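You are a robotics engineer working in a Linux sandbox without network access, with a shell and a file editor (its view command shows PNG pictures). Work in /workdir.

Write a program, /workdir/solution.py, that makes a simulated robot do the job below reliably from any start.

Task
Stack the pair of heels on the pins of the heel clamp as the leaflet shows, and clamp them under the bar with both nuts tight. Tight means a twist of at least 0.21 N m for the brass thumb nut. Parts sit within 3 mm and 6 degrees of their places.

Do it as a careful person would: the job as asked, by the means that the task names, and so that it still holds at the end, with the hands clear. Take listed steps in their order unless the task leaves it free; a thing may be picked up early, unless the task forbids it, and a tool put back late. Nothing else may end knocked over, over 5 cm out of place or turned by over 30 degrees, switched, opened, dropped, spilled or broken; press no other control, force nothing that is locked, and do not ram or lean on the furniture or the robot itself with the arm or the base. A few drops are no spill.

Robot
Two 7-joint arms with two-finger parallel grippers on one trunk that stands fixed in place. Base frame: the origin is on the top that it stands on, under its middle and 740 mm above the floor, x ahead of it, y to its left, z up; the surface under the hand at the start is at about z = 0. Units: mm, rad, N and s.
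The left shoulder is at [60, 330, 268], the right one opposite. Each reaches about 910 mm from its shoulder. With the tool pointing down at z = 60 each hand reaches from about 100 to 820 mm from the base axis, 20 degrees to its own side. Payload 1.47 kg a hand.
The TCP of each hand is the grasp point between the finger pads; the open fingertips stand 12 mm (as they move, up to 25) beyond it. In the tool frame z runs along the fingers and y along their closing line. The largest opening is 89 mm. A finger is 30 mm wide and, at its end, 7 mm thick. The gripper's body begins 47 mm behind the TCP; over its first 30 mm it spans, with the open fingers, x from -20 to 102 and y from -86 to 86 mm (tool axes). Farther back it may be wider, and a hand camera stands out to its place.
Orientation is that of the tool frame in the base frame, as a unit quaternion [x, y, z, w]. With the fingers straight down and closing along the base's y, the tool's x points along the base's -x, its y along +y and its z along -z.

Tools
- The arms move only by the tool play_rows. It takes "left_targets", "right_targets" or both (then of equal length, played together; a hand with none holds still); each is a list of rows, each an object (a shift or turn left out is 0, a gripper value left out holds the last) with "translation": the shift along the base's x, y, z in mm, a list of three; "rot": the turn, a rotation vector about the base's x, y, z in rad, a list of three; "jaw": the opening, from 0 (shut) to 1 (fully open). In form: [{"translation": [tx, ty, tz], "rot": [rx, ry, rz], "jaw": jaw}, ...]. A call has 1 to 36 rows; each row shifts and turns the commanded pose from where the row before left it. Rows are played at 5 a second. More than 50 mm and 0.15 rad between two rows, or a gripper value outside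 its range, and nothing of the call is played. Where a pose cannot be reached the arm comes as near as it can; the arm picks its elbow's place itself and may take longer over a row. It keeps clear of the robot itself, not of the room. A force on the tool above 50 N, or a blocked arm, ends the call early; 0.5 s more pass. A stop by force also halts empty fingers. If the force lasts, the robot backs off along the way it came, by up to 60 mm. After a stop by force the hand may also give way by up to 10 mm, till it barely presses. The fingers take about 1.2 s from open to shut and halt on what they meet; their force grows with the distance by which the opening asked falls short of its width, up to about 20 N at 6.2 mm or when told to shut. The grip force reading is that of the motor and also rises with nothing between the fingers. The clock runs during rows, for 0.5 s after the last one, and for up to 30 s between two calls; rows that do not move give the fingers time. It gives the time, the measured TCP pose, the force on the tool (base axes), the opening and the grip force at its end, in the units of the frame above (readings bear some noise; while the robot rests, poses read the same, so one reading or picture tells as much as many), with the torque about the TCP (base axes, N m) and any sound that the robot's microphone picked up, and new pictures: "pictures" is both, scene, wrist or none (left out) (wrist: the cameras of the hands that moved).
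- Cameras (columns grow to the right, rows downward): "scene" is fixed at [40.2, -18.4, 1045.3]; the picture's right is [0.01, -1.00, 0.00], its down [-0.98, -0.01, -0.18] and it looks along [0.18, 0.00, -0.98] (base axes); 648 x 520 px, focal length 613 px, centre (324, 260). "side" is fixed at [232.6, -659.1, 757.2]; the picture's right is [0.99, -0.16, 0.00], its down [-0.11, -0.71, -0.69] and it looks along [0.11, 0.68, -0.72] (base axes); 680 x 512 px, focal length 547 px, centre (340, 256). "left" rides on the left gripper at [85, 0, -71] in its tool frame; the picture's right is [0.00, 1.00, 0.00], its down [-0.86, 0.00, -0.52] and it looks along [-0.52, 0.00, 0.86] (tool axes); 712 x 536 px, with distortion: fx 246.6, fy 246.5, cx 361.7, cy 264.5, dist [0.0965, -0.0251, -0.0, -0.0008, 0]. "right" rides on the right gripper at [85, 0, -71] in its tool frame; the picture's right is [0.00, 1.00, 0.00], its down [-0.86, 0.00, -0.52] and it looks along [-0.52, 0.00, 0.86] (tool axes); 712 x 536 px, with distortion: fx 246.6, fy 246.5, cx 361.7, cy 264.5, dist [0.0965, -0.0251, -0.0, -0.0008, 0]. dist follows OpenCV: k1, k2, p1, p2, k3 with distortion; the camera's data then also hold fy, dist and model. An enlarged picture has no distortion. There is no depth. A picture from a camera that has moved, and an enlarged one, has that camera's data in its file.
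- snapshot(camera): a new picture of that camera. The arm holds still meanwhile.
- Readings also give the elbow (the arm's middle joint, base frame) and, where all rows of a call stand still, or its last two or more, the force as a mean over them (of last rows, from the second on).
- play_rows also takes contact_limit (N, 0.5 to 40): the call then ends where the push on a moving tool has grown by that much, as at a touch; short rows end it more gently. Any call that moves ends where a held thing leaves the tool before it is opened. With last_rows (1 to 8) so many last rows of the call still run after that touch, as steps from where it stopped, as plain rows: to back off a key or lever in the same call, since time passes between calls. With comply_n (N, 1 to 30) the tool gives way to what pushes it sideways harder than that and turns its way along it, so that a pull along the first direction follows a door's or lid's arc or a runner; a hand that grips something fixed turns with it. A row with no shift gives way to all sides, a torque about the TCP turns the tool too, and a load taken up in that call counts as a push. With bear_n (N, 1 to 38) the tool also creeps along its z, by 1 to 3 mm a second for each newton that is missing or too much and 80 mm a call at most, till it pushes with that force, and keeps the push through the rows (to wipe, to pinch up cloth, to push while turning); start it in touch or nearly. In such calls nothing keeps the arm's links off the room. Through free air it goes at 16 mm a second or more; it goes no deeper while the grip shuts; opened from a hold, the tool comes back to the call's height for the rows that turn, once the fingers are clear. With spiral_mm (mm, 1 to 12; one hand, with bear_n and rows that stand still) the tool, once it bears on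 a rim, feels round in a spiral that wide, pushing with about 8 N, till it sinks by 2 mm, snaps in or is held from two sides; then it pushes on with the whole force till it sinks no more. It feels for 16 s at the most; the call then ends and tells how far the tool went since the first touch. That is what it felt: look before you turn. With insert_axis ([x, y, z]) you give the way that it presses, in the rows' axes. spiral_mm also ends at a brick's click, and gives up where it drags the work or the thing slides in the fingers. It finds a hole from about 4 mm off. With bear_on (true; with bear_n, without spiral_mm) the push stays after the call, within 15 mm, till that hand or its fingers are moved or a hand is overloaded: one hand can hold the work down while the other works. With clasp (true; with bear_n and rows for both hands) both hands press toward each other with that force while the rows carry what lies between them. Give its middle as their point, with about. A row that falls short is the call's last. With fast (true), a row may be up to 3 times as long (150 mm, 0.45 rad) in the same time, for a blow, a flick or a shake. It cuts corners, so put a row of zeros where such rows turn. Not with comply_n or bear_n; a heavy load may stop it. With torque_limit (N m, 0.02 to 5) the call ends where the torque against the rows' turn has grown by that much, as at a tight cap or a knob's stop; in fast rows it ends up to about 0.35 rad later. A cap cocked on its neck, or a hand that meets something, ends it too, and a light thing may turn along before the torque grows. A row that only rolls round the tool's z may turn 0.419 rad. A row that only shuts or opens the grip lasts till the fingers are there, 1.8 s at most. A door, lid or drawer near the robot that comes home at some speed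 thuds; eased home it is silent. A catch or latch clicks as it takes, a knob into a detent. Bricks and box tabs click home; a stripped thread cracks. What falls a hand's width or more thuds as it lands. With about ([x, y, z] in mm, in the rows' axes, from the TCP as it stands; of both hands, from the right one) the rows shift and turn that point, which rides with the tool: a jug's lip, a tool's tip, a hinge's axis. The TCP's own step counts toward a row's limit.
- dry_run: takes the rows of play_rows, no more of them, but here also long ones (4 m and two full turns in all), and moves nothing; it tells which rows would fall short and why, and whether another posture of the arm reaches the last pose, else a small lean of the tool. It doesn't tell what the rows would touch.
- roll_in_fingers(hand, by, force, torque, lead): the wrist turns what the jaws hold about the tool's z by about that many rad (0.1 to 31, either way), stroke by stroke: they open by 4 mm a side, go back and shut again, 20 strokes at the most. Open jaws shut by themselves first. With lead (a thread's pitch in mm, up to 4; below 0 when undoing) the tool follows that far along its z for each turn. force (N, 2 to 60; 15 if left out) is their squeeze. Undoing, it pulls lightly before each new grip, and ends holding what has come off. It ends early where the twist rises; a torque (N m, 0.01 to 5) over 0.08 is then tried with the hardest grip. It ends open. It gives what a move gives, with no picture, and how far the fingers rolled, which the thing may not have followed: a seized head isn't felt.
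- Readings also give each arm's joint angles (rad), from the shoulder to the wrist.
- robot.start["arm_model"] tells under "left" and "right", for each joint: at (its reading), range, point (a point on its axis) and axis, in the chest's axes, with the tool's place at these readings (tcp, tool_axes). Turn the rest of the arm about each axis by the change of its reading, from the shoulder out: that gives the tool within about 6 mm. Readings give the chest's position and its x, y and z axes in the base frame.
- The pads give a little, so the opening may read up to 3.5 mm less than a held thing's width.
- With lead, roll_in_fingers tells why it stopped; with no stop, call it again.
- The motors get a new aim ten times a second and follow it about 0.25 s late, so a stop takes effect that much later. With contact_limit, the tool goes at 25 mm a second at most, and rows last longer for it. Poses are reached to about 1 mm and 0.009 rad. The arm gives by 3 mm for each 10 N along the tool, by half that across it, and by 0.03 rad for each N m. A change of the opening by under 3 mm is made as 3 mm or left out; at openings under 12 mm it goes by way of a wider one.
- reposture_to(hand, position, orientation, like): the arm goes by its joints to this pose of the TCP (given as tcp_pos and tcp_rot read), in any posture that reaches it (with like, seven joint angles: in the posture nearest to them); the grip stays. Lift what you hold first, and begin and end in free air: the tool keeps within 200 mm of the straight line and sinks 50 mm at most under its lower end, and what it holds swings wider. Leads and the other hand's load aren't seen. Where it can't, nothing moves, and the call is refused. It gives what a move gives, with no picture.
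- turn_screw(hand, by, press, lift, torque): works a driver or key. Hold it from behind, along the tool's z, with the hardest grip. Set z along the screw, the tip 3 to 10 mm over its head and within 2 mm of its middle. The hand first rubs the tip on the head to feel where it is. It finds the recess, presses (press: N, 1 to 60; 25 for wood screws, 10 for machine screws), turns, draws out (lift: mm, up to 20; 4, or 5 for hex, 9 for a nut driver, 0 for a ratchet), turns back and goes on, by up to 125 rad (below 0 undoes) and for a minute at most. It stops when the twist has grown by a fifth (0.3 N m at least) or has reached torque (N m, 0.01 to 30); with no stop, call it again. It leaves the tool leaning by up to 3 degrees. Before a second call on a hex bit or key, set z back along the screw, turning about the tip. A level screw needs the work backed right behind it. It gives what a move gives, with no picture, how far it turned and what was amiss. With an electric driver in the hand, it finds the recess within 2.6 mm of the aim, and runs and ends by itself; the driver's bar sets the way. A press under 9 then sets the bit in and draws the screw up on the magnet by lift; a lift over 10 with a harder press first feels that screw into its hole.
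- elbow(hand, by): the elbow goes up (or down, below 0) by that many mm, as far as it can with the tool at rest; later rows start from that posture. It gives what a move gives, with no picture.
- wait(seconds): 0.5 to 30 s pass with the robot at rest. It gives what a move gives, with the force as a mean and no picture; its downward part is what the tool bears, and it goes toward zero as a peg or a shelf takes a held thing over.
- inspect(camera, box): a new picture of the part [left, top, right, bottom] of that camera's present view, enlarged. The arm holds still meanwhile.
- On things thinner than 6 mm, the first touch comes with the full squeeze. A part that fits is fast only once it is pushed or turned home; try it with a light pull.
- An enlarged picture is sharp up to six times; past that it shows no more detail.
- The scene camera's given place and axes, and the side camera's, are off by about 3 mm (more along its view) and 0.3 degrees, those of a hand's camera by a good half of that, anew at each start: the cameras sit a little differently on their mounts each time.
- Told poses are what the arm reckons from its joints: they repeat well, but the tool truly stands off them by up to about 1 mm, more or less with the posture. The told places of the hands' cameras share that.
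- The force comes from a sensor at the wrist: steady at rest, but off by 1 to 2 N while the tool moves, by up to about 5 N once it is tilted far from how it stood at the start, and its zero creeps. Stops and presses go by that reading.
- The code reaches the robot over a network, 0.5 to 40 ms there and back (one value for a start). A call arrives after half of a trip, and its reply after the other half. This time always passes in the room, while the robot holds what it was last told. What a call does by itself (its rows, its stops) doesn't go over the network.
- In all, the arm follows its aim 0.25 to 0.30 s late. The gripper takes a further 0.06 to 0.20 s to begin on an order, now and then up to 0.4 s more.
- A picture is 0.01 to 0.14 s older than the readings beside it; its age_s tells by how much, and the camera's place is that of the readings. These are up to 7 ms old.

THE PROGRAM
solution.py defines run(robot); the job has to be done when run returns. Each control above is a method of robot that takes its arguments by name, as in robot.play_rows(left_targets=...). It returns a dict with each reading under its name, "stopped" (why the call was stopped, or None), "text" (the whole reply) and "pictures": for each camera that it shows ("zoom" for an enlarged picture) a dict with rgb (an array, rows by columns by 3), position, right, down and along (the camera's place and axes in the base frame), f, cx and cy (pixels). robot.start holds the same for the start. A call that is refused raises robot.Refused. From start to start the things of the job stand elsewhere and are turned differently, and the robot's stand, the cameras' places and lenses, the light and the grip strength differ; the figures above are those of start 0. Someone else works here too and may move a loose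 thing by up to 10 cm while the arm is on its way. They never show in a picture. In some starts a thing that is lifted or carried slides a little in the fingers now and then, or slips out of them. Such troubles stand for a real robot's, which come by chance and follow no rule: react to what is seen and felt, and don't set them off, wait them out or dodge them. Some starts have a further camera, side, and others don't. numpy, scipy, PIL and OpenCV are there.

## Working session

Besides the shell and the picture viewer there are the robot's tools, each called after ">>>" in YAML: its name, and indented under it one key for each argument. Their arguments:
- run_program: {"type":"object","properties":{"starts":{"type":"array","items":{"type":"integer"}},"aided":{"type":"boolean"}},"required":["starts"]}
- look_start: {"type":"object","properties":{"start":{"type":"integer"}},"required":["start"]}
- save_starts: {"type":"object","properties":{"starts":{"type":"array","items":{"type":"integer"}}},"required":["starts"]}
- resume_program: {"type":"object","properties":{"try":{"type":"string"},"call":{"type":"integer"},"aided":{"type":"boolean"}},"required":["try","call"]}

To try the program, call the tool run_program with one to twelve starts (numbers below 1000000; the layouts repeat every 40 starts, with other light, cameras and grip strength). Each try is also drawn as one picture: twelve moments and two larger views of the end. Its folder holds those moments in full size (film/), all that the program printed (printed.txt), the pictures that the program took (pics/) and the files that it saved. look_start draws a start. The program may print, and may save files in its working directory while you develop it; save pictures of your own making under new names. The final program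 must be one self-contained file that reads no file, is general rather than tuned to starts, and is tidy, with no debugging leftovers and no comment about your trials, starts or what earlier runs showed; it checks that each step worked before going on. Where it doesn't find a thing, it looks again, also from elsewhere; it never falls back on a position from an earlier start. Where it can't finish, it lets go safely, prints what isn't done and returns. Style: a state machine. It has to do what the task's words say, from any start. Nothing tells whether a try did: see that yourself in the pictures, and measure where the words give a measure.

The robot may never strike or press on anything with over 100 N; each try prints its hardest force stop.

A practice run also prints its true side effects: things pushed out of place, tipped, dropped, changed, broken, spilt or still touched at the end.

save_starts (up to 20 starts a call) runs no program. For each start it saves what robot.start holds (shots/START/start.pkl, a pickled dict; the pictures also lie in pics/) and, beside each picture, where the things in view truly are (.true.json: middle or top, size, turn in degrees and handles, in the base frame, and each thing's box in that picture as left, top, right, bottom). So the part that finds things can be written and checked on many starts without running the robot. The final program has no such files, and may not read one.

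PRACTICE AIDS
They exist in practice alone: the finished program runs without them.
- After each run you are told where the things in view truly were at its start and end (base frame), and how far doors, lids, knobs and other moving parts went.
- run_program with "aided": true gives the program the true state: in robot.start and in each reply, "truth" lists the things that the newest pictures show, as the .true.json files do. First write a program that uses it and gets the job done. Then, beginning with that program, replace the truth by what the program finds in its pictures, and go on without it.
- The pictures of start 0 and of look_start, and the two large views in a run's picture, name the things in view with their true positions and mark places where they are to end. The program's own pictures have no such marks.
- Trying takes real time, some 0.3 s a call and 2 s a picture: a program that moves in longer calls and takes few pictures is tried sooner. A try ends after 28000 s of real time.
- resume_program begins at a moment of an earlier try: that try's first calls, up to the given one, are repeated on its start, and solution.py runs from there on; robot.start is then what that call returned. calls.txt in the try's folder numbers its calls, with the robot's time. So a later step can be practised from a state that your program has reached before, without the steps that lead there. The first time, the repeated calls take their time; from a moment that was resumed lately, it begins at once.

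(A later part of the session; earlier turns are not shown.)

```bash
cd /workdir; cat src/a_base.py src/b_solid.py src/c_arm.py
```

```text
"""Stack a pair of heels on the pins of a heel clamp and clamp them under the bar.

Every thing is found in pictures by fitting a model of its edges.  Every posture is
chosen by inverse kinematics against a capsule model of the robot and the room.  The job
itself is a state machine (class Job) in which each state checks its own outcome.

Poses are 4 x 4 matrices in the base frame; units are mm, rad, N and s.
"""
import itertools
from dataclasses import dataclass, field, replace

import cv2
import numpy as np
from scipy.spatial.transform import Rotation

UP = np.array([0.0, 0.0, 1.0])
HANDS = ("left", "right")
OTHER = {"left": "right", "right": "left"}


# --------------------------------------------------------------------------- geometry

def rotation(vector):
    return Rotation.from_rotvec(vector).as_matrix()


def rotation_vector(matrix):
    return Rotation.from_matrix(matrix[:3, :3]).as_rotvec()


def pose(position=(0, 0, 0), matrix=np.eye(3)):
    result = np.eye(4)
    result[:3, :3] = matrix
    result[:3, 3] = position
    return result


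def flat_pose(x, y, z, yaw=0.0):
    return pose((x, y, z), rotation(UP * yaw))


def inverse(frame):
    return pose(-frame[:3, :3].T @ frame[:3, 3], frame[:3, :3].T)


def apply(frame, points):
    return np.asarray(points, float) @ frame[:3, :3].T + frame[:3, 3]


def shifted(frame, shift):
    return pose(frame[:3, 3] + shift, frame[:3, :3])


def turned(frame, vector, about):
    """The frame turned by a rotation vector about a point."""
    matrix = rotation(vector)
    return pose(about + matrix @ (frame[:3, 3] - about), matrix @ frame[:3, :3])


def yaw_of(frame):
    return np.arctan2(frame[1, 0] - frame[0, 1], frame[0, 0] + frame[1, 1])


def tilt_of(frame):
    return np.arccos(np.clip(frame[2, 2], -1, 1))


def wrap(angle, period=2 * np.pi):
    return (angle + period / 2) % period - period / 2


def norm(vectors):
    return np.linalg.norm(vectors, axis=-1)


def unit(vectors):
    return vectors / (norm(vectors)[..., None] + 1e-12)


def apart(one, two):
    """Distance and angle between two poses."""
    return norm(one[:3, 3] - two[:3, 3]), norm(rotation_vector(inverse(one) @ two))


def is_near(one, two, distance, angle):
    return all(np.less(apart(one, two), (distance, angle)))


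def box_points(low, high):
    return np.array(list(itertools.product(*zip(low, high))), float)


class Solid:
    """A convex prism: an anticlockwise outline between two heights, set in a frame."""

    def __init__(self, outline, bottom, top, frame=np.eye(4)):
        outline = np.asarray(outline, float)
        self.outline, self.bottom, self.top, self.frame = outline, bottom, top, frame
        along = unit(np.roll(outline, -1, 0) - outline)
        sides = np.column_stack([along[:, 1], -along[:, 0], np.zeros(len(outline))])
        offsets = np.r_[(sides[:, :2] * outline).sum(1), top, -bottom]
        self.normals = np.vstack([sides, UP, -UP]) @ frame[:3, :3].T
        self.offsets = offsets + self.normals @ frame[:3, 3]
        self.corners = apply(frame, [(x, y, z) for z in (bottom, top) for x, y in outline])

    def placed(self, frame):
        return Solid(self.outline, self.bottom, self.top, frame @ self.frame)

    def gap(self, points, widening=0.0):
        """How far points lie outside (a lower bound; below 0 inside), with the outline widened."""
        heights = points @ self.normals.T - self.offsets
        return np.maximum(heights[..., :-2].max(-1) - widening, heights[..., -2:].max(-1))

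    def crossed(self, starts, ends, margin=0.0):
        """Which of the segments pass through the solid, grown by a margin."""
        room = self.offsets + margin - starts @ self.normals.T
        rate = (ends - starts) @ self.normals.T
        where = room / np.where(np.abs(rate) < 1e-9, 1e-9, rate)
        enter = np.where(rate <= -1e-9, where, 0.0).max(-1)
        leave = np.where(rate > -1e-9, where, 1.0).min(-1)
        return enter < leave


def circle(radius, centre=(0, 0), count=24):
    angles = np.arange(count) * 2 * np.pi / count
    return np.column_stack([np.cos(angles), np.sin(angles)]) * radius + centre


def rectangle(x_low, x_high, y_low, y_high):
    return np.array([(x_low, y_low), (x_high, y_low), (x_high, y_high), (x_low, y_high)], float)


def segment_distance(a, b, c, d):
    """Distance between the segments a-b and c-d."""
    u, v, w = b - a, d - c, a - c
    uu, vv, uv, uw, vw = (np.einsum("...k,...k", x, y)
                          for x, y in ((u, u), (v, v), (u, v), (u, w), (v, w)))
    s = np.clip((uv * vw - vv * uw) / (uu * vv - uv * uv + 1e-6), 0, 1)
    t = np.clip((uv * s + vw) / (vv + 1e-6), 0, 1)
    s = np.clip((uv * t - uw) / (uu + 1e-6), 0, 1)
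    return norm(w + s[..., None] * u - t[..., None] * v)


# --------------------------------------------------------------------------- the gripper

FULL_OPENING = 89.0


def tip_depth(opening):
    """How far the fingertips stand beyond the TCP; the fingers swing on 55 mm links."""
    return np.sqrt(55.0 ** 2 - (opening / 2 - 9.0) ** 2) - 30.0


def finger_solids(opening):
    """Both fingers with their links and the gripper's body, in the tool frame."""
    half, tip = opening / 2, tip_depth(opening)
    solids = [Solid(rectangle(-28, 28, -55, 55), -120, -46)]
    for side in (1, -1):
        for half_x, inner, outer, bottom, top in ((15, 0, 7, tip - 42, tip), (10, 0, 15, tip - 50, tip - 10),
                                                  (14, 2, 24, -50, tip - 34), (10, 14, 46, -60, tip - 46)):
            low, high = sorted((side * (half + inner), side * (half + outer)))
            solids.append(Solid(rectangle(-half_x, half_x, low, high), bottom, top))
    return solids


def finger_points(opening):
    """Points on the skin of the fingers, in the tool frame."""
    half, tip = opening / 2, tip_depth(opening)
    rings = ((13, 0, 0), (13, 7, 0), (15, 0, 2), (15, 7, 2), (15, 7, 8), (15, 0, 10), (10, 15, 10), (15, 7, 22),
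             (10, 15, 24), (13, 24, 36), (10, 44, 62))
    return np.array([(x, side * (half + out), tip - up) for side in (1, -1) for half_x, out, up in rings
                     for x in np.linspace(-half_x, half_x, 5)])


# --------------------------------------------------------------------------- the arms

# The left arm is the mirror image of the right one, so one chain serves both.
MIRROR = {"left": np.array([1.0, -1.0, 1.0]), "right": np.ones(3)}
SHOULDER = np.array([60.0, -330.0, 268.0])
LINKS = np.array([(0, 0, 0), (0, 0, 0), (0, 0, 0), (52.5, 0, 293), (-77.5, 0, 342.5), (0, 0, 0), (-76, 0, 97)])
FLANGE_TO_TCP = 150.0
FLANGE_TO_TOOL = np.diag([-1.0, -1.0, 1.0])
JOINT_LOW = np.array([-3.054, -2.024, -3.054, -0.052, -3.054, -1.658, -3.054]) + 0.06
JOINT_HIGH = np.array([3.054, 2.059, 3.054, 3.159, 3.054, 3.106, 3.054]) - 0.06

# Capsules: link (7 is the tool), one end, the other end, radius.
ARM_CAPSULES = (
    (0, (0, 0, -268), (0, 0, -190), 61), (0, (0, 0, -190), (0, 0, -40), 49),
    (0, (-80, -20, -235), (-80, 20, -235), 22), (1, (0, -15, 0), (0, 60, 0), 50),
    (2, (0, 78, 0), (0, 78, 110), 48), (2, (0, 0, 110), (0, 78, 110), 49), (2, (0, 0, 110), (0, 0, 215), 46),
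    (3, (0, 0, 215), (52, 0, 293), 47), (3, (52, -10, 293), (52, 28, 293), 48),
    (4, (0, -66, 0), (-77, -66, 85), 46), (4, (-77, -66, 85), (-77, 0, 85), 46), (4, (-77, 0, 85), (-77, 0, 180), 45),
    (5, (0, 0, -165), (0, -62, -85), 38), (5, (0, -62, -85), (0, -62, 0), 38),
    (6, (0, -20, 0), (0, 25, 0), 40), (6, (0, 0, 0), (-76, 0, 0), 40), (6, (-76, 0, -25), (-76, 0, 97), 42),
    (7, (0, -20, -140), (0, -20, -80), 37), (7, (0, 20, -140), (0, 20, -80), 37),
    (7, (-46, 0, -105), (-46, 0, -92), 25), (7, (88, -8, -78), (88, 8, -78), 21),
    (7, (35, 0, -120), (85, 0, -85), 8), (7, (0, -75, -52), (0, 75, -52), 13), (7, (0, -42, 2), (0, 42, 2), 16),
)
TRUNK_CAPSULES = (((0, 0, 0), (0, 0, 42), 52), ((-120, 13, 97), (64, 13, 97), 17), ((-120, -13, 97), (64, -13, 97), 17),
                  ((0, 0, 105), (-220, 0, 950), 27), ((-230, -60, 1000), (-230, 60, 1000), 110))
CAPSULE_LINK, CAPSULE_A, CAPSULE_B, CAPSULE_R = (np.array(column) for column in zip(*ARM_CAPSULES))
TRUNK_A, TRUNK_B, TRUNK_R = (np.array(column, float) for column in zip(*TRUNK_CAPSULES))
SELF_PAIRS = np.nonzero(CAPSULE_LINK[None] - CAPSULE_LINK[:, None] >= np.where(CAPSULE_LINK < 4, 4, 3))
LEAST_GAP = 8.0
TRAVEL_HEIGHT = 84.0    # fingers and loads travel above everything on the bench


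def joint_turn(angles, joint):
    """Rotation matrices of a joint: the even ones turn about z, the odd ones about y."""
    i, j = (2, 0) if joint % 2 else (0, 1)
    matrices = np.tile(np.eye(3), np.shape(angles) + (1, 1))
    matrices[..., i, i] = matrices[..., j, j] = np.cos(angles)
    matrices[..., j, i] = np.sin(angles)
    matrices[..., i, j] = -np.sin(angles)
    return matrices


def link_frames(joints):
    """Origins and axes of the right arm's base, its links 1 to 6 and its tool."""
    joints = np.asarray(joints, float)
    origins = [np.broadcast_to(SHOULDER, joints.shape[:-1] + (3,))]
    axes = [np.broadcast_to(np.eye(3), joints.shape[:-1] + (3, 3))]
    for joint, link in enumerate(LINKS):
        origins.append(origins[-1] + axes[-1] @ link)
        axes.append(axes[-1] @ joint_turn(joints[..., joint], joint))
    origins[7] = origins[7] + FLANGE_TO_TCP * axes[7][..., 2]
    axes[7] = axes[7] @ FLANGE_TO_TOOL
    return np.stack(origins, -2), np.stack(axes, -3)


def mirrored(hand, frame):
    signs = np.r_[MIRROR[hand], 1.0]
    return frame * np.outer(signs, signs)


def tool_pose(hand, joints):
    origins, axes = link_frames(joints)
    return mirrored(hand, pose(origins[7], axes[7]))


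def arm_capsules(hand, joints):
    origins, axes = link_frames(joints)
    origins, axes = origins[..., CAPSULE_LINK, :], axes[..., CAPSULE_LINK, :, :]
    return [(origins + (axes @ ends[..., None])[..., 0]) * MIRROR[hand] for ends in (CAPSULE_A, CAPSULE_B)]


def postures(hand, tool):
    """The elbow-up postures that reach a tool pose, sampled over the last joint's angle."""
    tool = mirrored(hand, tool)
    q7, bend, flip = (grid.ravel() for grid in np.meshgrid(np.arange(-2.99, 2.99, 0.006), (1, -1), (1, -1)))
    wrist_axes = tool[:3, :3] @ FLANGE_TO_TOOL @ joint_turn(-q7, 6)
    reach = tool[:3, 3] - FLANGE_TO_TCP * tool[:3, 2] - wrist_axes @ LINKS[6] - SHOULDER
    line, upper, fore = unit(reach), norm(LINKS[3]), norm(LINKS[4])
    with np.errstate(invalid="ignore", divide="ignore"):
        q4 = (np.arccos((norm(reach) ** 2 - upper ** 2 - fore ** 2) / (2 * upper * fore))
              + np.arctan2(LINKS[3, 0], LINKS[3, 2]) - np.arctan2(LINKS[4, 0], LINKS[4, 2]))
        in_plane = LINKS[3] + joint_turn(q4, 3) @ LINKS[4]
        slope = np.arctan2(in_plane[:, 0], in_plane[:, 2])
        # The arm's plane swivels about the line to the wrist till the forearm is square to joint 6.
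        share = (line * wrist_axes[:, :, 1]).sum(1)
        across = wrist_axes[:, :, 1] - share[:, None] * line
        cosine = -share / norm(across) / np.tan(q4 - slope)
        sine = bend * np.sqrt(1 - cosine ** 2)
        square = cosine[:, None] * unit(across) + sine[:, None] * np.cross(line, unit(across))
        y3 = np.cross(line, square)
        z3 = np.cos(slope)[:, None] * line - np.sin(slope)[:, None] * square
        upper_axes = np.stack([np.cross(y3, z3), y3, z3], -1)
        rest = np.swapaxes(upper_axes @ joint_turn(q4, 3), 1, 2) @ wrist_axes
        joints = np.column_stack([
            np.arctan2(flip * z3[:, 1], flip * z3[:, 0]), flip * np.arccos(np.clip(z3[:, 2], -1, 1)),
            np.arctan2(flip * y3[:, 2], -flip * upper_axes[:, 2, 0]), q4,
            np.arctan2(-rest[:, 0, 1], rest[:, 1, 1]), np.arctan2(-rest[:, 2, 0], rest[:, 2, 2]), q7])
        elbow_up = ((upper_axes @ LINKS[3])[:, 2] > 70) & (np.abs(y3[:, 2]) < 0.62)
        return joints[elbow_up & in_range(joints)]


def in_range(joints):
    return ((joints > JOINT_LOW) & (joints < JOINT_HIGH)).all(-1)


def awkwardness(joints):
    """A cost that favours an upright arm plane and joints far from their ends."""
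    swivel = link_frames(joints)[1][..., 3, 2, 1]
    room = np.minimum(joints - JOINT_LOW, JOINT_HIGH - joints)
    return (4 * swivel ** 2 + 0.25 * joints[..., 2] ** 2 + 0.1 * np.abs(joints[..., 4])
            + 6 * (np.maximum(0.35 - room, 0) ** 2).sum(-1) + 3 * np.maximum(0.8 - joints[..., 3], 0))


def follow(hand, joints, tool):
    """The postures that reach a nearby tool pose by the least change from the given ones."""
    tool = mirrored(hand, tool)
    joints = np.array(joints, float)
    for _ in range(4):
        origins, axes = link_frames(joints)
        spins = np.stack([axes[:, joint + 1, :, 1 if joint % 2 else 2] for joint in range(7)], 1)
        jacobian = np.concatenate([np.cross(spins, origins[:, 7:] - origins[:, 1:]) / 300, spins], 2)
        turn = Rotation.from_matrix(tool[:3, :3] @ np.swapaxes(axes[:, 7], 1, 2)).as_rotvec()
        error = np.column_stack([(tool[:3, 3] - origins[:, 7]) / 300, turn])
        square = np.swapaxes(jacobian, 1, 2) @ jacobian + 1e-4 * np.eye(6)
        joints += (jacobian @ np.linalg.solve(square, error[..., None]))[..., 0]
    return joints, norm(error) < 0.003


def between(start, end, step=25.0, turn_step=0.2, about=np.zeros(3)):
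    """Poses from start (left out) to end, along which a point of the tool runs straight."""
    shift = apply(end, about) - apply(start, about)
    turn = rotation_vector(end @ inverse(start))
    count = int(max(1, np.ceil(norm(shift) / step), np.ceil(norm(turn) / turn_step)))
    return [shifted(turned(start, turn * k / count, apply(start, about)), shift * k / count)
            for k in range(1, count + 1)]


@dataclass
class Room:
    """What the arms have to keep clear of."""
    low: np.ndarray = field(default_factory=lambda: np.array([-330.0, -900.0, 28.0]))
    high: np.ndarray = field(default_factory=lambda: np.array([565.0, 540.0, 900.0]))
    solids: list = field(default_factory=list)
    refused: dict = field(default_factory=lambda: {hand: [] for hand in HANDS})     # postures, by hand

    def take_in(self, points, margin):
        """Widen the room to the left, to places that are known to be free."""
        self.high[1] = max(self.high[1], points[:, 1].max() + margin)


@dataclass
class Run:
    """A way of running through some poses: its cost and its first and last postures."""
    cost: float
    first: np.ndarray
    last: np.ndarray


def crowding(gaps):
    return np.maximum(30 - gaps, 0) / 15 + 99 * (gaps < LEAST_GAP)


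class Planner:
    """Postures and routes for one arm, with the other arm at rest."""

    def __init__(self, hand, room, other_joints, load=np.zeros((0, 3))):
        """load: points of what the hand holds, in the tool frame."""
        self.hand, self.room = hand, room
        ends = arm_capsules(OTHER[hand], other_joints)
        self.fixed = (np.vstack([ends[0], TRUNK_A]), np.vstack([ends[1], TRUNK_B]),
                      np.r_[CAPSULE_R + np.where(CAPSULE_LINK < 2, 0, 20), TRUNK_R + 3])
        self.tips = box_points((-15, -52, 0), (15, 52, 25))
        self.load = load

    def clearance(self, joints, travelling=False):
        """The least gap to the robot itself and to the room, for each posture."""
        a, b = arm_capsules(self.hand, joints)
        i, j = SELF_PAIRS
        gaps = [(segment_distance(a[:, i], b[:, i], a[:, j], b[:, j]) - CAPSULE_R[i] - CAPSULE_R[j]).min(1)]
        moving = CAPSULE_LINK > 1
        a_moving, b_moving, radii = a[:, moving], b[:, moving], CAPSULE_R[moving]
        to_fixed = segment_distance(a_moving[:, :, None], b_moving[:, :, None], *self.fixed[:2])
        gaps.append((to_fixed - radii[:, None] - self.fixed[2]).min((1, 2)))
        body = slice(None, None if travelling else -1)
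        points = np.concatenate([a_moving[:, body], b_moving[:, body], (a_moving + b_moving)[:, body] / 2], 1)
        radii = np.tile(radii[body], 3)
        inside = np.minimum(points - self.room.low, self.room.high - points).min(2)
        gaps.append((inside - radii).min(1) + 8)
        gaps += [(solid.gap(points) - radii).min(1) for solid in self.room.solids]
        gaps += [100 * np.abs(joints - posture).max(1) for posture in self.room.refused[self.hand]]
        origins, axes = link_frames(joints)
        carried = np.vstack([self.tips, self.load])
        carried = ((carried * MIRROR[self.hand]) @ np.swapaxes(axes[:, 7], 1, 2) + origins[:, 7:]) * MIRROR[self.hand]
        if travelling:
            gaps.append(carried[..., 2].min(1) - TRAVEL_HEIGHT + 8)
            gaps += [solid.gap(carried).min(1) for solid in self.room.solids]
        if len(self.load):
            own, load = CAPSULE_LINK < 4, carried[:, len(self.tips):, None]
            gaps.append((segment_distance(load, load, a[:, None, own], b[:, None, own]) - CAPSULE_R[own]).min((1, 2)))
            gaps.append((segment_distance(load, load, *self.fixed[:2]) - self.fixed[2]).min((1, 2)))
        return np.min(gaps, 0)

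    def runs(self, poses, near=None):
        """The best ways of running through poses, each a small step from the one before.

        Gives their costs, their postures at each pose, and their least gaps up to each pose."""
        joints = postures(self.hand, poses[0])
        costs = awkwardness(joints)
        if near is not None:
            costs = costs + 0.15 * np.abs(joints - near).max(1) + 0.02 * np.abs(joints - near).sum(1)
        order = np.argsort(costs)
        kept = order[np.sort(np.unique(np.round(joints[order] / 0.3), axis=0, return_index=True)[1])][:60]
        if not len(kept):
            return costs, np.zeros((0, len(poses), 7)), np.zeros((0, len(poses)))
        gaps = self.clearance(joints[kept])
        best = np.argsort(costs[kept] + crowding(gaps))[:10]
        ways, gaps = [joints[kept][best]], [gaps[best]]
        for step in poses[1:]:
            joints, reached = follow(self.hand, ways[-1], step) if gaps[-1].max() >= LEAST_GAP else (ways[-1], False)
            ways.append(joints)
            fine = reached & in_range(joints)
            gaps.append(np.where(fine, np.minimum(gaps[-1], self.clearance(joints) if fine.any() else 0), 0))
        return costs[kept][best], np.stack(ways, 1), np.stack(gaps, 1)

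    def run(self, poses, near=None):
        """The best way through poses in straight lines, or None where there is none."""
        steps = poses[:1] + [step for one, two in zip(poses, poses[1:]) for step in between(one, two, 35, 0.25)]
        costs, ways, gaps = self.runs(steps, near)
        if not (gaps[:, -1] >= LEAST_GAP).any():
            return None
        costs = costs + crowding(gaps[:, -1])
        return Run(costs.min(), ways[costs.argmin(), 0], ways[costs.argmin(), -1])

    def is_free(self, start, end, least):
        """Whether the straight way in joint space is clear; least(posture) gives the gap needed."""
        joints = np.linspace(start, end, int(np.abs(end - start).max() / 0.05) + 2)
        return bool((self.clearance(joints, travelling=True) >= least(joints)).all())

    def route(self, start, goal):
        """Postures through which the arm gets from start to goal, or None."""
        ends = np.array([start, goal])
        end_gaps = self.clearance(ends, travelling=True)
        if end_gaps[1] < 0:
            return None

        def least(joints):
            away = np.abs(joints[:, None] - ends).max(2)
            return np.minimum((np.minimum(end_gaps, 9) - 2 + 25 * np.maximum(away - 0.25, 0)).min(1), 18)

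        if self.is_free(start, goal, least):
            return [goal]
        random = np.random.default_rng(0)
        trees = [[(start, None)], [(goal, None)]]
        for attempt in range(500):
            spread = np.array([0.5, 0.3, 0.3, 0.4, 0.5, 0.4, 1.0]) * (0.3 + attempt / 200)
            via = start + (goal - start) * random.uniform(0, 1, 7) ** random.choice([0.3, 1, 3])
            via = np.clip(via + spread * random.normal(size=7), JOINT_LOW, JOINT_HIGH)
            if self.clearance(via[None], travelling=True)[0] < 22:
                continue
            nearest = [min(tree, key=lambda node: norm(node[0] - via)) for tree in trees]
            joined = [self.is_free(node[0], via, least) for node in nearest]
            if all(joined):
                way = ancestors(nearest[0])[::-1] + [via] + ancestors(nearest[1])
                return self.tightened(way, least)[1:]
            for tree, node, free in zip(trees, nearest, joined):
                if free:
                    tree.append((via, node))
        return None

    def tightened(self, way, least):
        """A route with needless postures dropped and the others drawn toward their neighbours."""
        k = 1
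        while k < len(way) - 1:
            if self.is_free(way[k - 1], way[k + 1], least):
                del way[k]
                continue
            for joint, share in itertools.product(range(7), (1.0, 0.5)):
                via = way[k].copy()
                via[joint] += share * ((way[k - 1][joint] + way[k + 1][joint]) / 2 - via[joint])
                if self.is_free(way[k - 1], via, least) and self.is_free(via, way[k + 1], least):
                    way[k] = via
            k += 1
        return way

    def legs(self, start, end):
        """A straight way in joint space, cut so that the tool runs fairly straight on each leg."""
        path = link_frames(np.linspace(start, end, 15))[0][:, 7]
        bulge = segment_distance(path, path, path[0], path[-1]).max()
        if bulge < 110 and path[:, 2].min() > min(path[0, 2], path[-1, 2]) - 25:
            return [end]
        return self.legs(start, (start + end) / 2) + self.legs((start + end) / 2, end)


def ancestors(node):
    return [] if node is None else [node[0]] + ancestors(node[1])
```

```bash
cd /workdir; cat src/d_vision.py src/e_things.py
```

```text
# --------------------------------------------------------------------------- vision

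class Shape:
    """The edges of a thing and the solids that it fills, in its own frame."""

    def __init__(self, spacing=3.0):
        self.spacing = spacing
        self.solids = []
        self.edges = np.zeros((0, 4, 3))    # point, tangent and the normals of the two faces
        self.weights = np.zeros((0, 2))     # as a silhouette, and with both faces in view

    def line(self, start, end, one, two, weight=1.0, crease=0.4):
        start, end = np.array(start, float), np.array(end, float)
        count = max(1, int(round(norm(end - start) / self.spacing)))
        points = start + (end - start) * (np.arange(count)[:, None] + 0.5) / count
        rows = [(point, unit(end - start), one, two) for point in points]
        self.edges = np.concatenate([self.edges, rows])
        self.weights = np.concatenate([self.weights, [(weight, weight * crease)] * count])
        return self

    def marking(self, outline, height, facing=UP, weight=1.0):
        """A figure drawn on a face, or the mouth of a hole."""
        for a, b in zip(outline, np.roll(outline, -1, 0)):
            self.line((*a, height), (*b, height), facing, facing, weight, 1.0)
        return self

    def prism(self, outline, bottom, top, weights=(1.0, 1.0, 1.0), core=None):
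        """weights: of the lower rim, the upright edges and the upper rim; core: a convex outline within."""
        solid = Solid(outline, bottom, top)
        self.solids.append(solid if core is None else Solid(core, bottom, top))
        sides = solid.normals[:-2]
        for a, b, side, before in zip(outline, np.roll(outline, -1, 0), sides, np.roll(sides, 1, 0)):
            self.line((*a, bottom), (*b, bottom), side, -UP, weights[0])
            self.line((*a, bottom), (*a, top), side, before, weights[1], 0.0)
            self.line((*a, top), (*b, top), side, UP, weights[2])
        return self

    def add(self, shape, frame, weight):
        """Take in another shape."""
        edges = shape.edges @ frame[:3, :3].T
        edges[:, 0] += frame[:3, 3]
        self.edges = np.concatenate([self.edges, edges])
        self.weights = np.concatenate([self.weights, shape.weights * weight])
        self.solids += shape.placed_solids(frame)
        return self

    def placed_solids(self, frame):
        return [solid.placed(frame) for solid in self.solids]

    def corners(self, frame=np.eye(4)):
        return apply(frame, np.vstack([solid.corners for solid in self.solids]))

    def seen_edges(self, frame, eye, most=1000):
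        """Points, tangents and weights of the edges that the thing shows to an eye."""
        eye = apply(inverse(frame), eye)
        facing = np.einsum("nk,njk->nj", eye - self.edges[:, 0], self.edges[:, 2:]) > 0
        weights = np.where(facing.all(1), self.weights[:, 1], self.weights[:, 0]) * facing.any(1)
        kept = np.nonzero(weights)[0]
        kept = kept[np.linspace(0, len(kept) - 1, min(len(kept), most)).astype(int)]
        edges, weights = self.edges[kept], weights[kept]
        free = np.ones(len(edges), bool)
        for solid in self.solids if len(self.solids) > 1 else ():
            free &= ~solid.crossed(eye, edges[:, 0], -0.25)
        return apply(frame, edges[free, 0]), edges[free, 1] @ frame[:3, :3].T, weights[free]


def camera_pose(picture):
    return pose(picture["position"], np.column_stack([picture["right"], picture["down"], picture["along"]]))


class View:
    """A picture, the pose of its camera and what stands in front of that camera."""

    def __init__(self, picture, frame, solids=(), capsules=None):
        self.levels = [np.asarray(picture["rgb"], np.float32)]
        for _ in range(4):
            self.levels.append(cv2.pyrDown(self.levels[-1]))
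        self.levels[0] = cv2.GaussianBlur(self.levels[0], (0, 0), 0.7)
        self.size = np.array(self.levels[0].shape[1::-1])
        self.frame = frame
        self.focal = np.array([picture["f"], picture.get("fy", picture["f"])], float)
        self.centre = np.array([picture["cx"], picture["cy"]], float)
        self.distortion = picture.get("dist", (0.0,) * 5)
        self.solids, self.capsules = list(solids), capsules

    @property
    def eye(self):
        return self.frame[:3, 3]

    def project(self, points):
        """Pixel places of points; those behind the camera land far outside the picture."""
        local = (points - self.eye) @ self.frame[:3, :3]
        x, y = np.moveaxis(local[..., :2] / np.maximum(local[..., 2:], 1.0), -1, 0)
        k1, k2, p1, p2, k3 = self.distortion
        r2 = np.minimum(x * x + y * y, 2.9)
        scale = 1 + r2 * (k1 + r2 * (k2 + r2 * k3))
        bent = np.stack([x * scale + 2 * p1 * x * y + p2 * (r2 + 2 * x * x),
                         y * scale + 2 * p2 * x * y + p1 * (r2 + 2 * y * y)], -1)
        return np.clip(self.centre + self.focal * bent, -1e4, 1e4)

    def frames(self, points, border=3):
        places = self.project(points)
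        return ((places > border) & (places < self.size - border)).all(-1)

    def shows(self, points, solids=()):
        """Which points lie in the picture with nothing in front of them."""
        shown = self.frames(points)
        for solid in self.solids + list(solids):
            shown &= ~solid.crossed(self.eye, points, 0.3)
        if self.capsules is not None:
            a, b, radii = self.capsules
            shown &= (segment_distance(self.eye, points[:, None], a, b) > radii).all(1)
        return shown

    def pixel_size(self, point):
        return max((point - self.eye) @ self.frame[:3, 2], 30.0) / self.focal[0]

    def colours(self, points, step=0.0):
        """The colours at a two-dimensional array of points, blurred to suit a step in mm."""
        pixels = step / self.pixel_size(points.reshape(-1, 3).mean(0))
        level = int(np.clip(np.log2(max(pixels, 1.0)) + 0.3, 0, len(self.levels) - 1))
        places = ((self.project(points) - 0.5) / 2 ** level).astype(np.float32)
        return cv2.remap(self.levels[level], places, None, cv2.INTER_LINEAR, borderMode=cv2.BORDER_REPLICATE)


def contrast_weight(contrast):
    """From 0 where the colour hardly changes to 1 at a plain edge."""
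    return contrast ** 2 / (contrast ** 2 + 0.035 ** 2)


def edge_evidence(view, shape, frame, reach, solids):
    """For each edge point in view: its normal, and the offsets and strengths of the edges along that."""
    points, tangents, weights = shape.seen_edges(frame, view.eye)
    whole = weights.sum()
    normals = np.cross(tangents, unit(points - view.eye))
    shown = view.shows(points, solids) & (norm(normals) > 0.2)
    points, tangents, normals, weights = points[shown], tangents[shown], unit(normals[shown]), weights[shown]
    if not len(points):
        return None
    step = max(reach / 7, 0.8 * view.pixel_size(frame[:3, 3]))
    offsets = step * np.arange(-9, 10)
    lines = points[:, None] + offsets[:, None] * normals[:, None]
    along = min(1.5 * step, 1.0)
    colours = np.mean([view.colours(lines + k * along * tangents[:, None], step) for k in (-1, 0, 1)], 0)
    slopes = norm(colours[:, 2:] - colours[:, :-2])
    before, here, after = slopes[:, :-2], slopes[:, 1:-1], slopes[:, 2:]
    peaks = (here > before) & (here >= after)
    places = offsets[2:-2] + step * np.where(peaks, (after - before) / (4 * here - 2 * after - 2 * before + 1e-6), 0)
    strengths = peaks * contrast_weight(here / (norm(colours[:, 2:-2]) + 60))
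    strengths *= np.sqrt(here / (cv2.dilate(here, np.ones((1, 7))) + 1e-6))
    return points, normals, weights, places, strengths, step, weights.sum() / whole


@dataclass
class Fit:
    frame: np.ndarray
    support: float = 0.0        # the share of the edges in view that the picture bears out
    seen: float = 0.0           # the share of the edges that is in view


def fit(shape, guess, view, spread, reach=4.0, solids=(), axes=np.eye(3)):
    """Move a shape from a guess onto the edges in a picture.

    spread: how far it may well lie from the guess, along and about some axes."""
    frame, freedoms = guess, np.kron(np.eye(2), axes)
    stiffness = freedoms / np.array(spread, float) ** 2 @ freedoms.T
    finest = max(0.5, 1.6 * view.pixel_size(guess[:3, 3]))
    for reach in np.geomspace(max(reach, finest), finest, 2 + int(1.5 * np.log2(max(reach / finest, 1)))):
        evidence = edge_evidence(view, shape, frame, reach, solids)
        if evidence is None:
            return Fit(frame)
        points, normals, weights, places, strengths, step, seen = evidence
        levers = np.column_stack([normals, np.cross(points - frame[:3, 3], normals)])
        strayed = np.r_[frame[:3, 3] - guess[:3, 3], rotation_vector(frame @ inverse(guess))]
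        change = np.zeros(6)
        for width in np.maximum(np.linspace(0.55, 0.3, 4) * reach, step):
            shares = strengths * np.exp(-0.5 * ((places - (levers @ change)[:, None]) / width) ** 2)
            total = shares.sum(1)
            aims = (shares * places).sum(1) / (total + 1e-9)
            trust = weights * total / (total + 0.2) / (2 * width) ** 2
            information = levers.T * trust @ levers + stiffness
            change = np.linalg.solve(information, levers.T @ (trust * aims) - stiffness @ strayed)
        frame = shifted(turned(frame, change[3:], frame[:3, 3]), change[:3])
    support = weights @ shares.max(1) / weights.sum()
    return Fit(frame, support, seen)


def edge_maps(colours, count=12):
    """For each of some directions a map of how well each cell shows an edge with that normal."""
    gx, gy = (cv2.Sobel(colours, cv2.CV_32F, dx, 1 - dx, scale=0.25) for dx in (1, 0))
    xx, yy, xy = (gx * gx).sum(2), (gy * gy).sum(2), (gx * gy).sum(2)
    size = np.sqrt(xx + yy)
    ridge = (size / (cv2.dilate(size, np.ones((3, 3))) + 1e-6)) ** 2
    scale = ridge * contrast_weight(0.6 * size / (norm(colours) + 60)) / (xx + yy + 1e-6)
    doubled = np.arange(count)[:, None, None] * 2 * np.pi / count
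    return (scale * (np.cos(doubled) * (xx - yy) + np.sin(doubled) * 2 * xy)).astype(np.float32)


def search(view, shape, rests, centre, radius, cell, tint=None, variants=1):
    """Slide a shape, in each of its resting poses, over a level square about a centre.

    tint tells which colours the thing may have.  Gives (score, pose) for the best places, with a
    number of variants of the pose for each."""
    height = np.mean([shape.corners(rest)[:, 2].min() for rest in rests[:3]]) + 8.0
    count = int(radius / cell)

    def level_grid(cells):
        steps = np.arange(-cells, cells + 1) * cell
        return np.dstack([*np.meshgrid(centre[0] + steps, centre[1] + steps), np.full((len(steps),) * 2, height)])

    grid = level_grid(count)
    allowed = view.frames(grid).astype(np.float32)
    if tint is not None:
        matches = tint(view.colours(grid, cell)).astype(np.float32)
        allowed *= np.clip(2.5 * cv2.blur(matches, (max(int(16 / cell), 1),) * 2), 0, 1)
    if allowed.max() < 0.9:
        return []
    outlines = []
    for rest in rests:
        points, tangents, weights = shape.seen_edges(shifted(rest, (*centre[:2], 0)), view.eye, 100)
        rays = points - view.eye
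        flat = view.eye + rays * ((height - view.eye[2]) / rays[:, 2:])
        normals = np.cross(tangents, rays)
        outlines.append(((flat[:, :2] - centre[:2]) / cell, np.arctan2(normals[:, 1], normals[:, 0]), weights))
    half = int(min(max(np.abs(cells).max() for cells, _, _ in outlines), 150)) + 1
    ground = level_grid(count + half)
    maps = edge_maps(view.colours(ground, cell)) * view.frames(ground)
    windows = np.lib.stride_tricks.sliding_window_view(maps, grid.shape[:2], axis=(1, 2))
    scores = []
    for cells, angles, weights in outlines:
        columns, rows = np.clip(np.rint(cells).astype(int) + half, 0, 2 * half).T
        shares = windows[np.rint(angles * len(maps) / np.pi).astype(int) % len(maps), rows, columns]
        scores.append(np.tensordot((weights / weights.sum()).astype(np.float32), shares, 1) * allowed)
    scores = np.array(scores)
    best = scores.max(0)
    found = []
    for row, column in zip(*np.nonzero((best == cv2.dilate(best, np.ones((int(24 / cell),) * 2))) & (best > 0.15))):
        near = np.s_[max(row - 3, 0):row + 4, max(column - 3, 0):column + 4]
        near_scores = scores[:, *near].reshape(len(rests), -1)
        for k in np.argsort(-near_scores.max(1))[:variants]:
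            x, y, _ = grid[near].reshape(-1, 3)[near_scores[k].argmax()]
            found.append((near_scores[k].max(), shifted(rests[k], (x, y, 0))))
    return sorted(found, key=lambda item: -item[0])


# --------------------------------------------------------------------------- the things

LAYER = 8.0
PLATE_TOP, PIN_TOP, POST_TOP, STUD_TOP = 14.0, 41.8, 46.0, 69.0
STATION_X, PIN_X, STUD_X = 44.0, 11.0, 105.0
BAR_HEIGHT, BAR_WIDTH = 10.0, 24.0
NUT_HEIGHT, HUB_HEIGHT, WHEEL_RADIUS, HUB_RADIUS = 17.0, 6.0, 15.0, 9.0
HEEL_BREAST = -24.0


def heel_outline(half_width):
    """A heel from above, about the point between its holes: the round back toward +y."""
    angles = np.linspace(0, np.pi, 25)
    back = np.column_stack([half_width * np.cos(angles), (half_width + 2) * np.sin(angles)])
    corner = np.array([(0, 2), (0.6, 0.6), (2, 0)]) + (0.88 - half_width, HEEL_BREAST)
    return np.vstack([back, corner, corner[::-1] * (-1, 1)])


def lift_shape(half_width):
    shape = Shape().prism(heel_outline(half_width), 0, LAYER)
    for side in (1, -1):
        shape.marking(circle(3.0, (side * PIN_X, 0), 12), LAYER)
    return shape


def tip_shape():
    return Shape().prism(heel_outline(22.0), 0, LAYER - 0.7)


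def bar_shape():
    end = np.array([(118, -11.85), (119.85, -10), (119.85, 10), (118, 11.85)])
    shape = Shape(5.0).prism(np.vstack([end, -end]), 0, BAR_HEIGHT)
    for side in (1, -1):
        shape.marking(circle(4.9, (side * STUD_X, 0), 16), BAR_HEIGHT)
    return shape


def nut_shape():
    star = circle(1.0) * np.tile([WHEEL_RADIUS, 13.85], 12)[:, None]
    shape = Shape().prism(star, HUB_HEIGHT, NUT_HEIGHT, (1.0, 0.5, 1.0), core=circle(14.0))
    shape.prism(circle(HUB_RADIUS), 0, HUB_HEIGHT, (1.0, 1.0, 0.3))
    return shape.marking(circle(4.4, count=16), NUT_HEIGHT).marking(circle(4.4, count=16), 0, -UP)


def clamp_shape():
    shape = Shape(5.0).prism(rectangle(-124.7, 124.7, -44.7, 44.7), 1, PLATE_TOP - 1, (0.2, 0.2, 0.4))
    for side in (1, -1):
        shape.marking(heel_outline(31.0) + (side * STATION_X, 0), PLATE_TOP)
        shape.prism(circle(9.0, (side * STUD_X, 0)), PLATE_TOP, POST_TOP, (0.0, 0.5, 1.0))
        shape.prism(circle(4.0, (side * STUD_X, 0)), POST_TOP, STUD_TOP - 1, (0.0, 0.6, 0.0))
        for pin in (side * STATION_X + PIN_X, side * STATION_X - PIN_X):
            shape.prism(circle(2.5, (pin, 0)), PLATE_TOP, PIN_TOP - 1.5, (0.0, 0.7, 0.0))
            shape.marking(circle(1.35, (pin, 0), 6), PIN_TOP, weight=0.7)
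    return shape


def board_shape(length, width):
    return Shape(6.0).prism(rectangle(-length / 2, length / 2, -width / 2, width / 2), 0, LAYER)


def fingertip_shape():
    """The outline that the open fingertips show to the hand's camera, in the tool frame."""
    shape, face = Shape(1.7), (1.0, 0.0, 0.0)
    for side in (1, -1):
        for start, end in (((15.5, 51.7, 8.7), (15.5, 51.7, -0.3)), ((14.75, 47.5, 11.23), (14.75, 50.8, 11.23)),
                           ((-10.5, 44.5, 11.03), (11.5, 44.5, 11.03)), ((-14.5, 44.5, 8), (-14.5, 44.5, -16))):
            shape.line(np.multiply(start, (1, side, 1)), np.multiply(end, (1, side, 1)), face, face, 1.0, 1.0)
    return shape


def tint(warmth, yellowness, red):
    """A test for colours by their ranges of log(red / green), log(green / blue) and red."""
    def test(colours):
        r, g, b = np.moveaxis(colours + 4.0, -1, 0)
        measures = zip((np.log(r / g), np.log(g / b), r), (warmth, yellowness, red))
        return np.all([(low < measure) & (measure < high) for measure, (low, high) in measures], 0)
    return test


def brass_tint(colours):
    return tint((0.0, 0.6), (0.68, 9), (45, 999))(colours) | tint((-0.08, 0.2), (0.2, 9), (190, 999))(colours) | (colours[..., 0] > 241)


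def level_rests(height, period, count):
    return [flat_pose(0, 0, height, yaw) for yaw in np.arange(count) * period / count]


def tumbled_rests(shape, height, tilts, count):
    """Poses of a shape tipped toward every side, with its lowest point at a height and its middle over the origin."""
    rests = []
    for tilt, heading in itertools.product(tilts, np.arange(count) * 2 * np.pi / count):
        rest = pose(matrix=rotation(UP * heading) @ rotation((0, tilt, 0)))
        corners = shape.corners(rest)
        rests.append(shifted(rest, (*-corners.mean(0)[:2], height - corners[:, 2].min())))
    return rests


@dataclass(eq=False)
class Kind:
    """A kind of thing: how it looks, how it may lie and how many there are."""
    name: str
    shape: Shape
    tint: object
    rests: list
    count: int = 2
    cell: float = 1.6       # the step in which pictures are searched for it
    lean: float = 0.12      # how far it may well lean out of its resting pose

    def __post_init__(self):
        corners = self.shape.corners()
        self.low, self.high = corners.min(0), corners.max(0)
        self.middle = (self.low + self.high) / 2
        self.radius = norm(corners - self.middle).max()

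    def points(self, frame):
        """Points all over the box about a thing at a pose."""
        counts = np.ceil((self.high - self.low) / 60).astype(int) + 1
        return apply(frame, list(itertools.product(*map(np.linspace, self.low, self.high, counts))))

    def squeezed(self, direction, share):
        """The same thing shortened to a share along a direction."""
        squeeze = pose(matrix=np.eye(3) - (1 - share) * np.outer(direction, direction))
        return replace(self, shape=Shape().add(self.shape, squeeze, 1.0))


HEEL_RESTS = level_rests(5.0, 2 * np.pi, 48)
WIDE = Kind("wide lift", lift_shape(29.0), tint((0.04, 0.38), (0.12, 0.56), (40, 999)), HEEL_RESTS)
MEDIUM = Kind("medium lift", lift_shape(26.5), tint((0.5, 1.3), (-0.1, 0.45), (25, 999)), HEEL_RESTS)
NARROW = Kind("narrow lift", lift_shape(24.0), tint((0.25, 0.62), (0.1, 0.6), (25, 190)), HEEL_RESTS)
TIP = Kind("rubber tip", tip_shape(), tint((-0.12, 0.28), (-0.18, 0.24), (0, 90)), HEEL_RESTS)
BAR = Kind("bar", bar_shape(), tint((-0.1, 0.22), (-0.14, 0.23), (40, 999)), level_rests(5.0, np.pi, 90), 1, 2.2, 0.03)
NUT = Kind("thumb nut", nut_shape(), brass_tint,
           level_rests(5.0, np.pi / 6, 3) + tumbled_rests(nut_shape(), 5.0, (0.8, np.pi / 2), 16), cell=1.1)
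CLAMP = Kind("clamp", clamp_shape(), tint((-0.6, 0.03), (-0.1, 0.5), (20, 200)), level_rests(0.0, 2 * np.pi, 120), 1, 2.4, 0.002)
BOARDS = tuple(Kind("board", board_shape(*size), None, level_rests(0.0, np.pi, 90), 1, 3.5, 0.002)
               for size in ((250, 180), (260, 150)))
HEELS = (WIDE, MEDIUM, NARROW, TIP)
PARTS = (*HEELS, BAR, NUT)
FINGERTIPS = fingertip_shape()

# The leaflet leans on its stand; its frame lies under the middle of the sheet's lower edge.
LEAFLET_HALF_WIDTH, LEAFLET_DEPTH, LEAFLET_HEIGHT = 210.0, 150.0, 265.0


def leaflet_solid(x, y, half_width=LEAFLET_HALF_WIDTH):
    profile = [(0, 0), (LEAFLET_DEPTH + 45, 0), (LEAFLET_DEPTH + 45, LEAFLET_HEIGHT), (LEAFLET_DEPTH, LEAFLET_HEIGHT)]
    return Solid(profile, -half_width, half_width, pose((x, y, 0), rotation((np.pi / 2, 0, 0))))


def find_leaflet(views):
    """Where the leaflet's lower edge is, from the step from white to darker all round its sheet."""
    slope = unit(np.array([LEAFLET_DEPTH, 0, LEAFLET_HEIGHT]))
    across = np.array([0.0, 1.0, 0.0])
    rim = [(y * across + 2 * slope, slope) for y in np.linspace(-200, 200, 14)]
    rim += [(side * LEAFLET_HALF_WIDTH * across + up * slope, -side * across)
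            for side in (1, -1) for up in np.linspace(10, 200, 10)]
    points, inward = np.moveaxis(np.array(rim), 1, 0)
    places = np.array(list(itertools.product(np.arange(300, 580, 4.0), np.arange(-600, 500, 5.0), [0.0])))
    votes = np.zeros(len(places))
    for view in views:
        inner, outer = (places[:, None] + points + 5 * way * inward for way in (1, -1))
        light, dark = (view.colours(side, 2.0) + 10 for side in (inner, outer))
        white = (light[..., 2] > 0.68 * light.max(-1)) & (light[..., 2] > 100)
        step = np.clip(np.log(light[..., 2] / dark[..., 2]), -0.3, 0.3) / 0.3
        votes += ((np.where(white, step, -0.3) - 0.1) * view.frames(inner) * view.frames(outer)).sum(1)
    return (places[votes.argmax(), :2], votes.max()) if votes.max() > 5 else None
```

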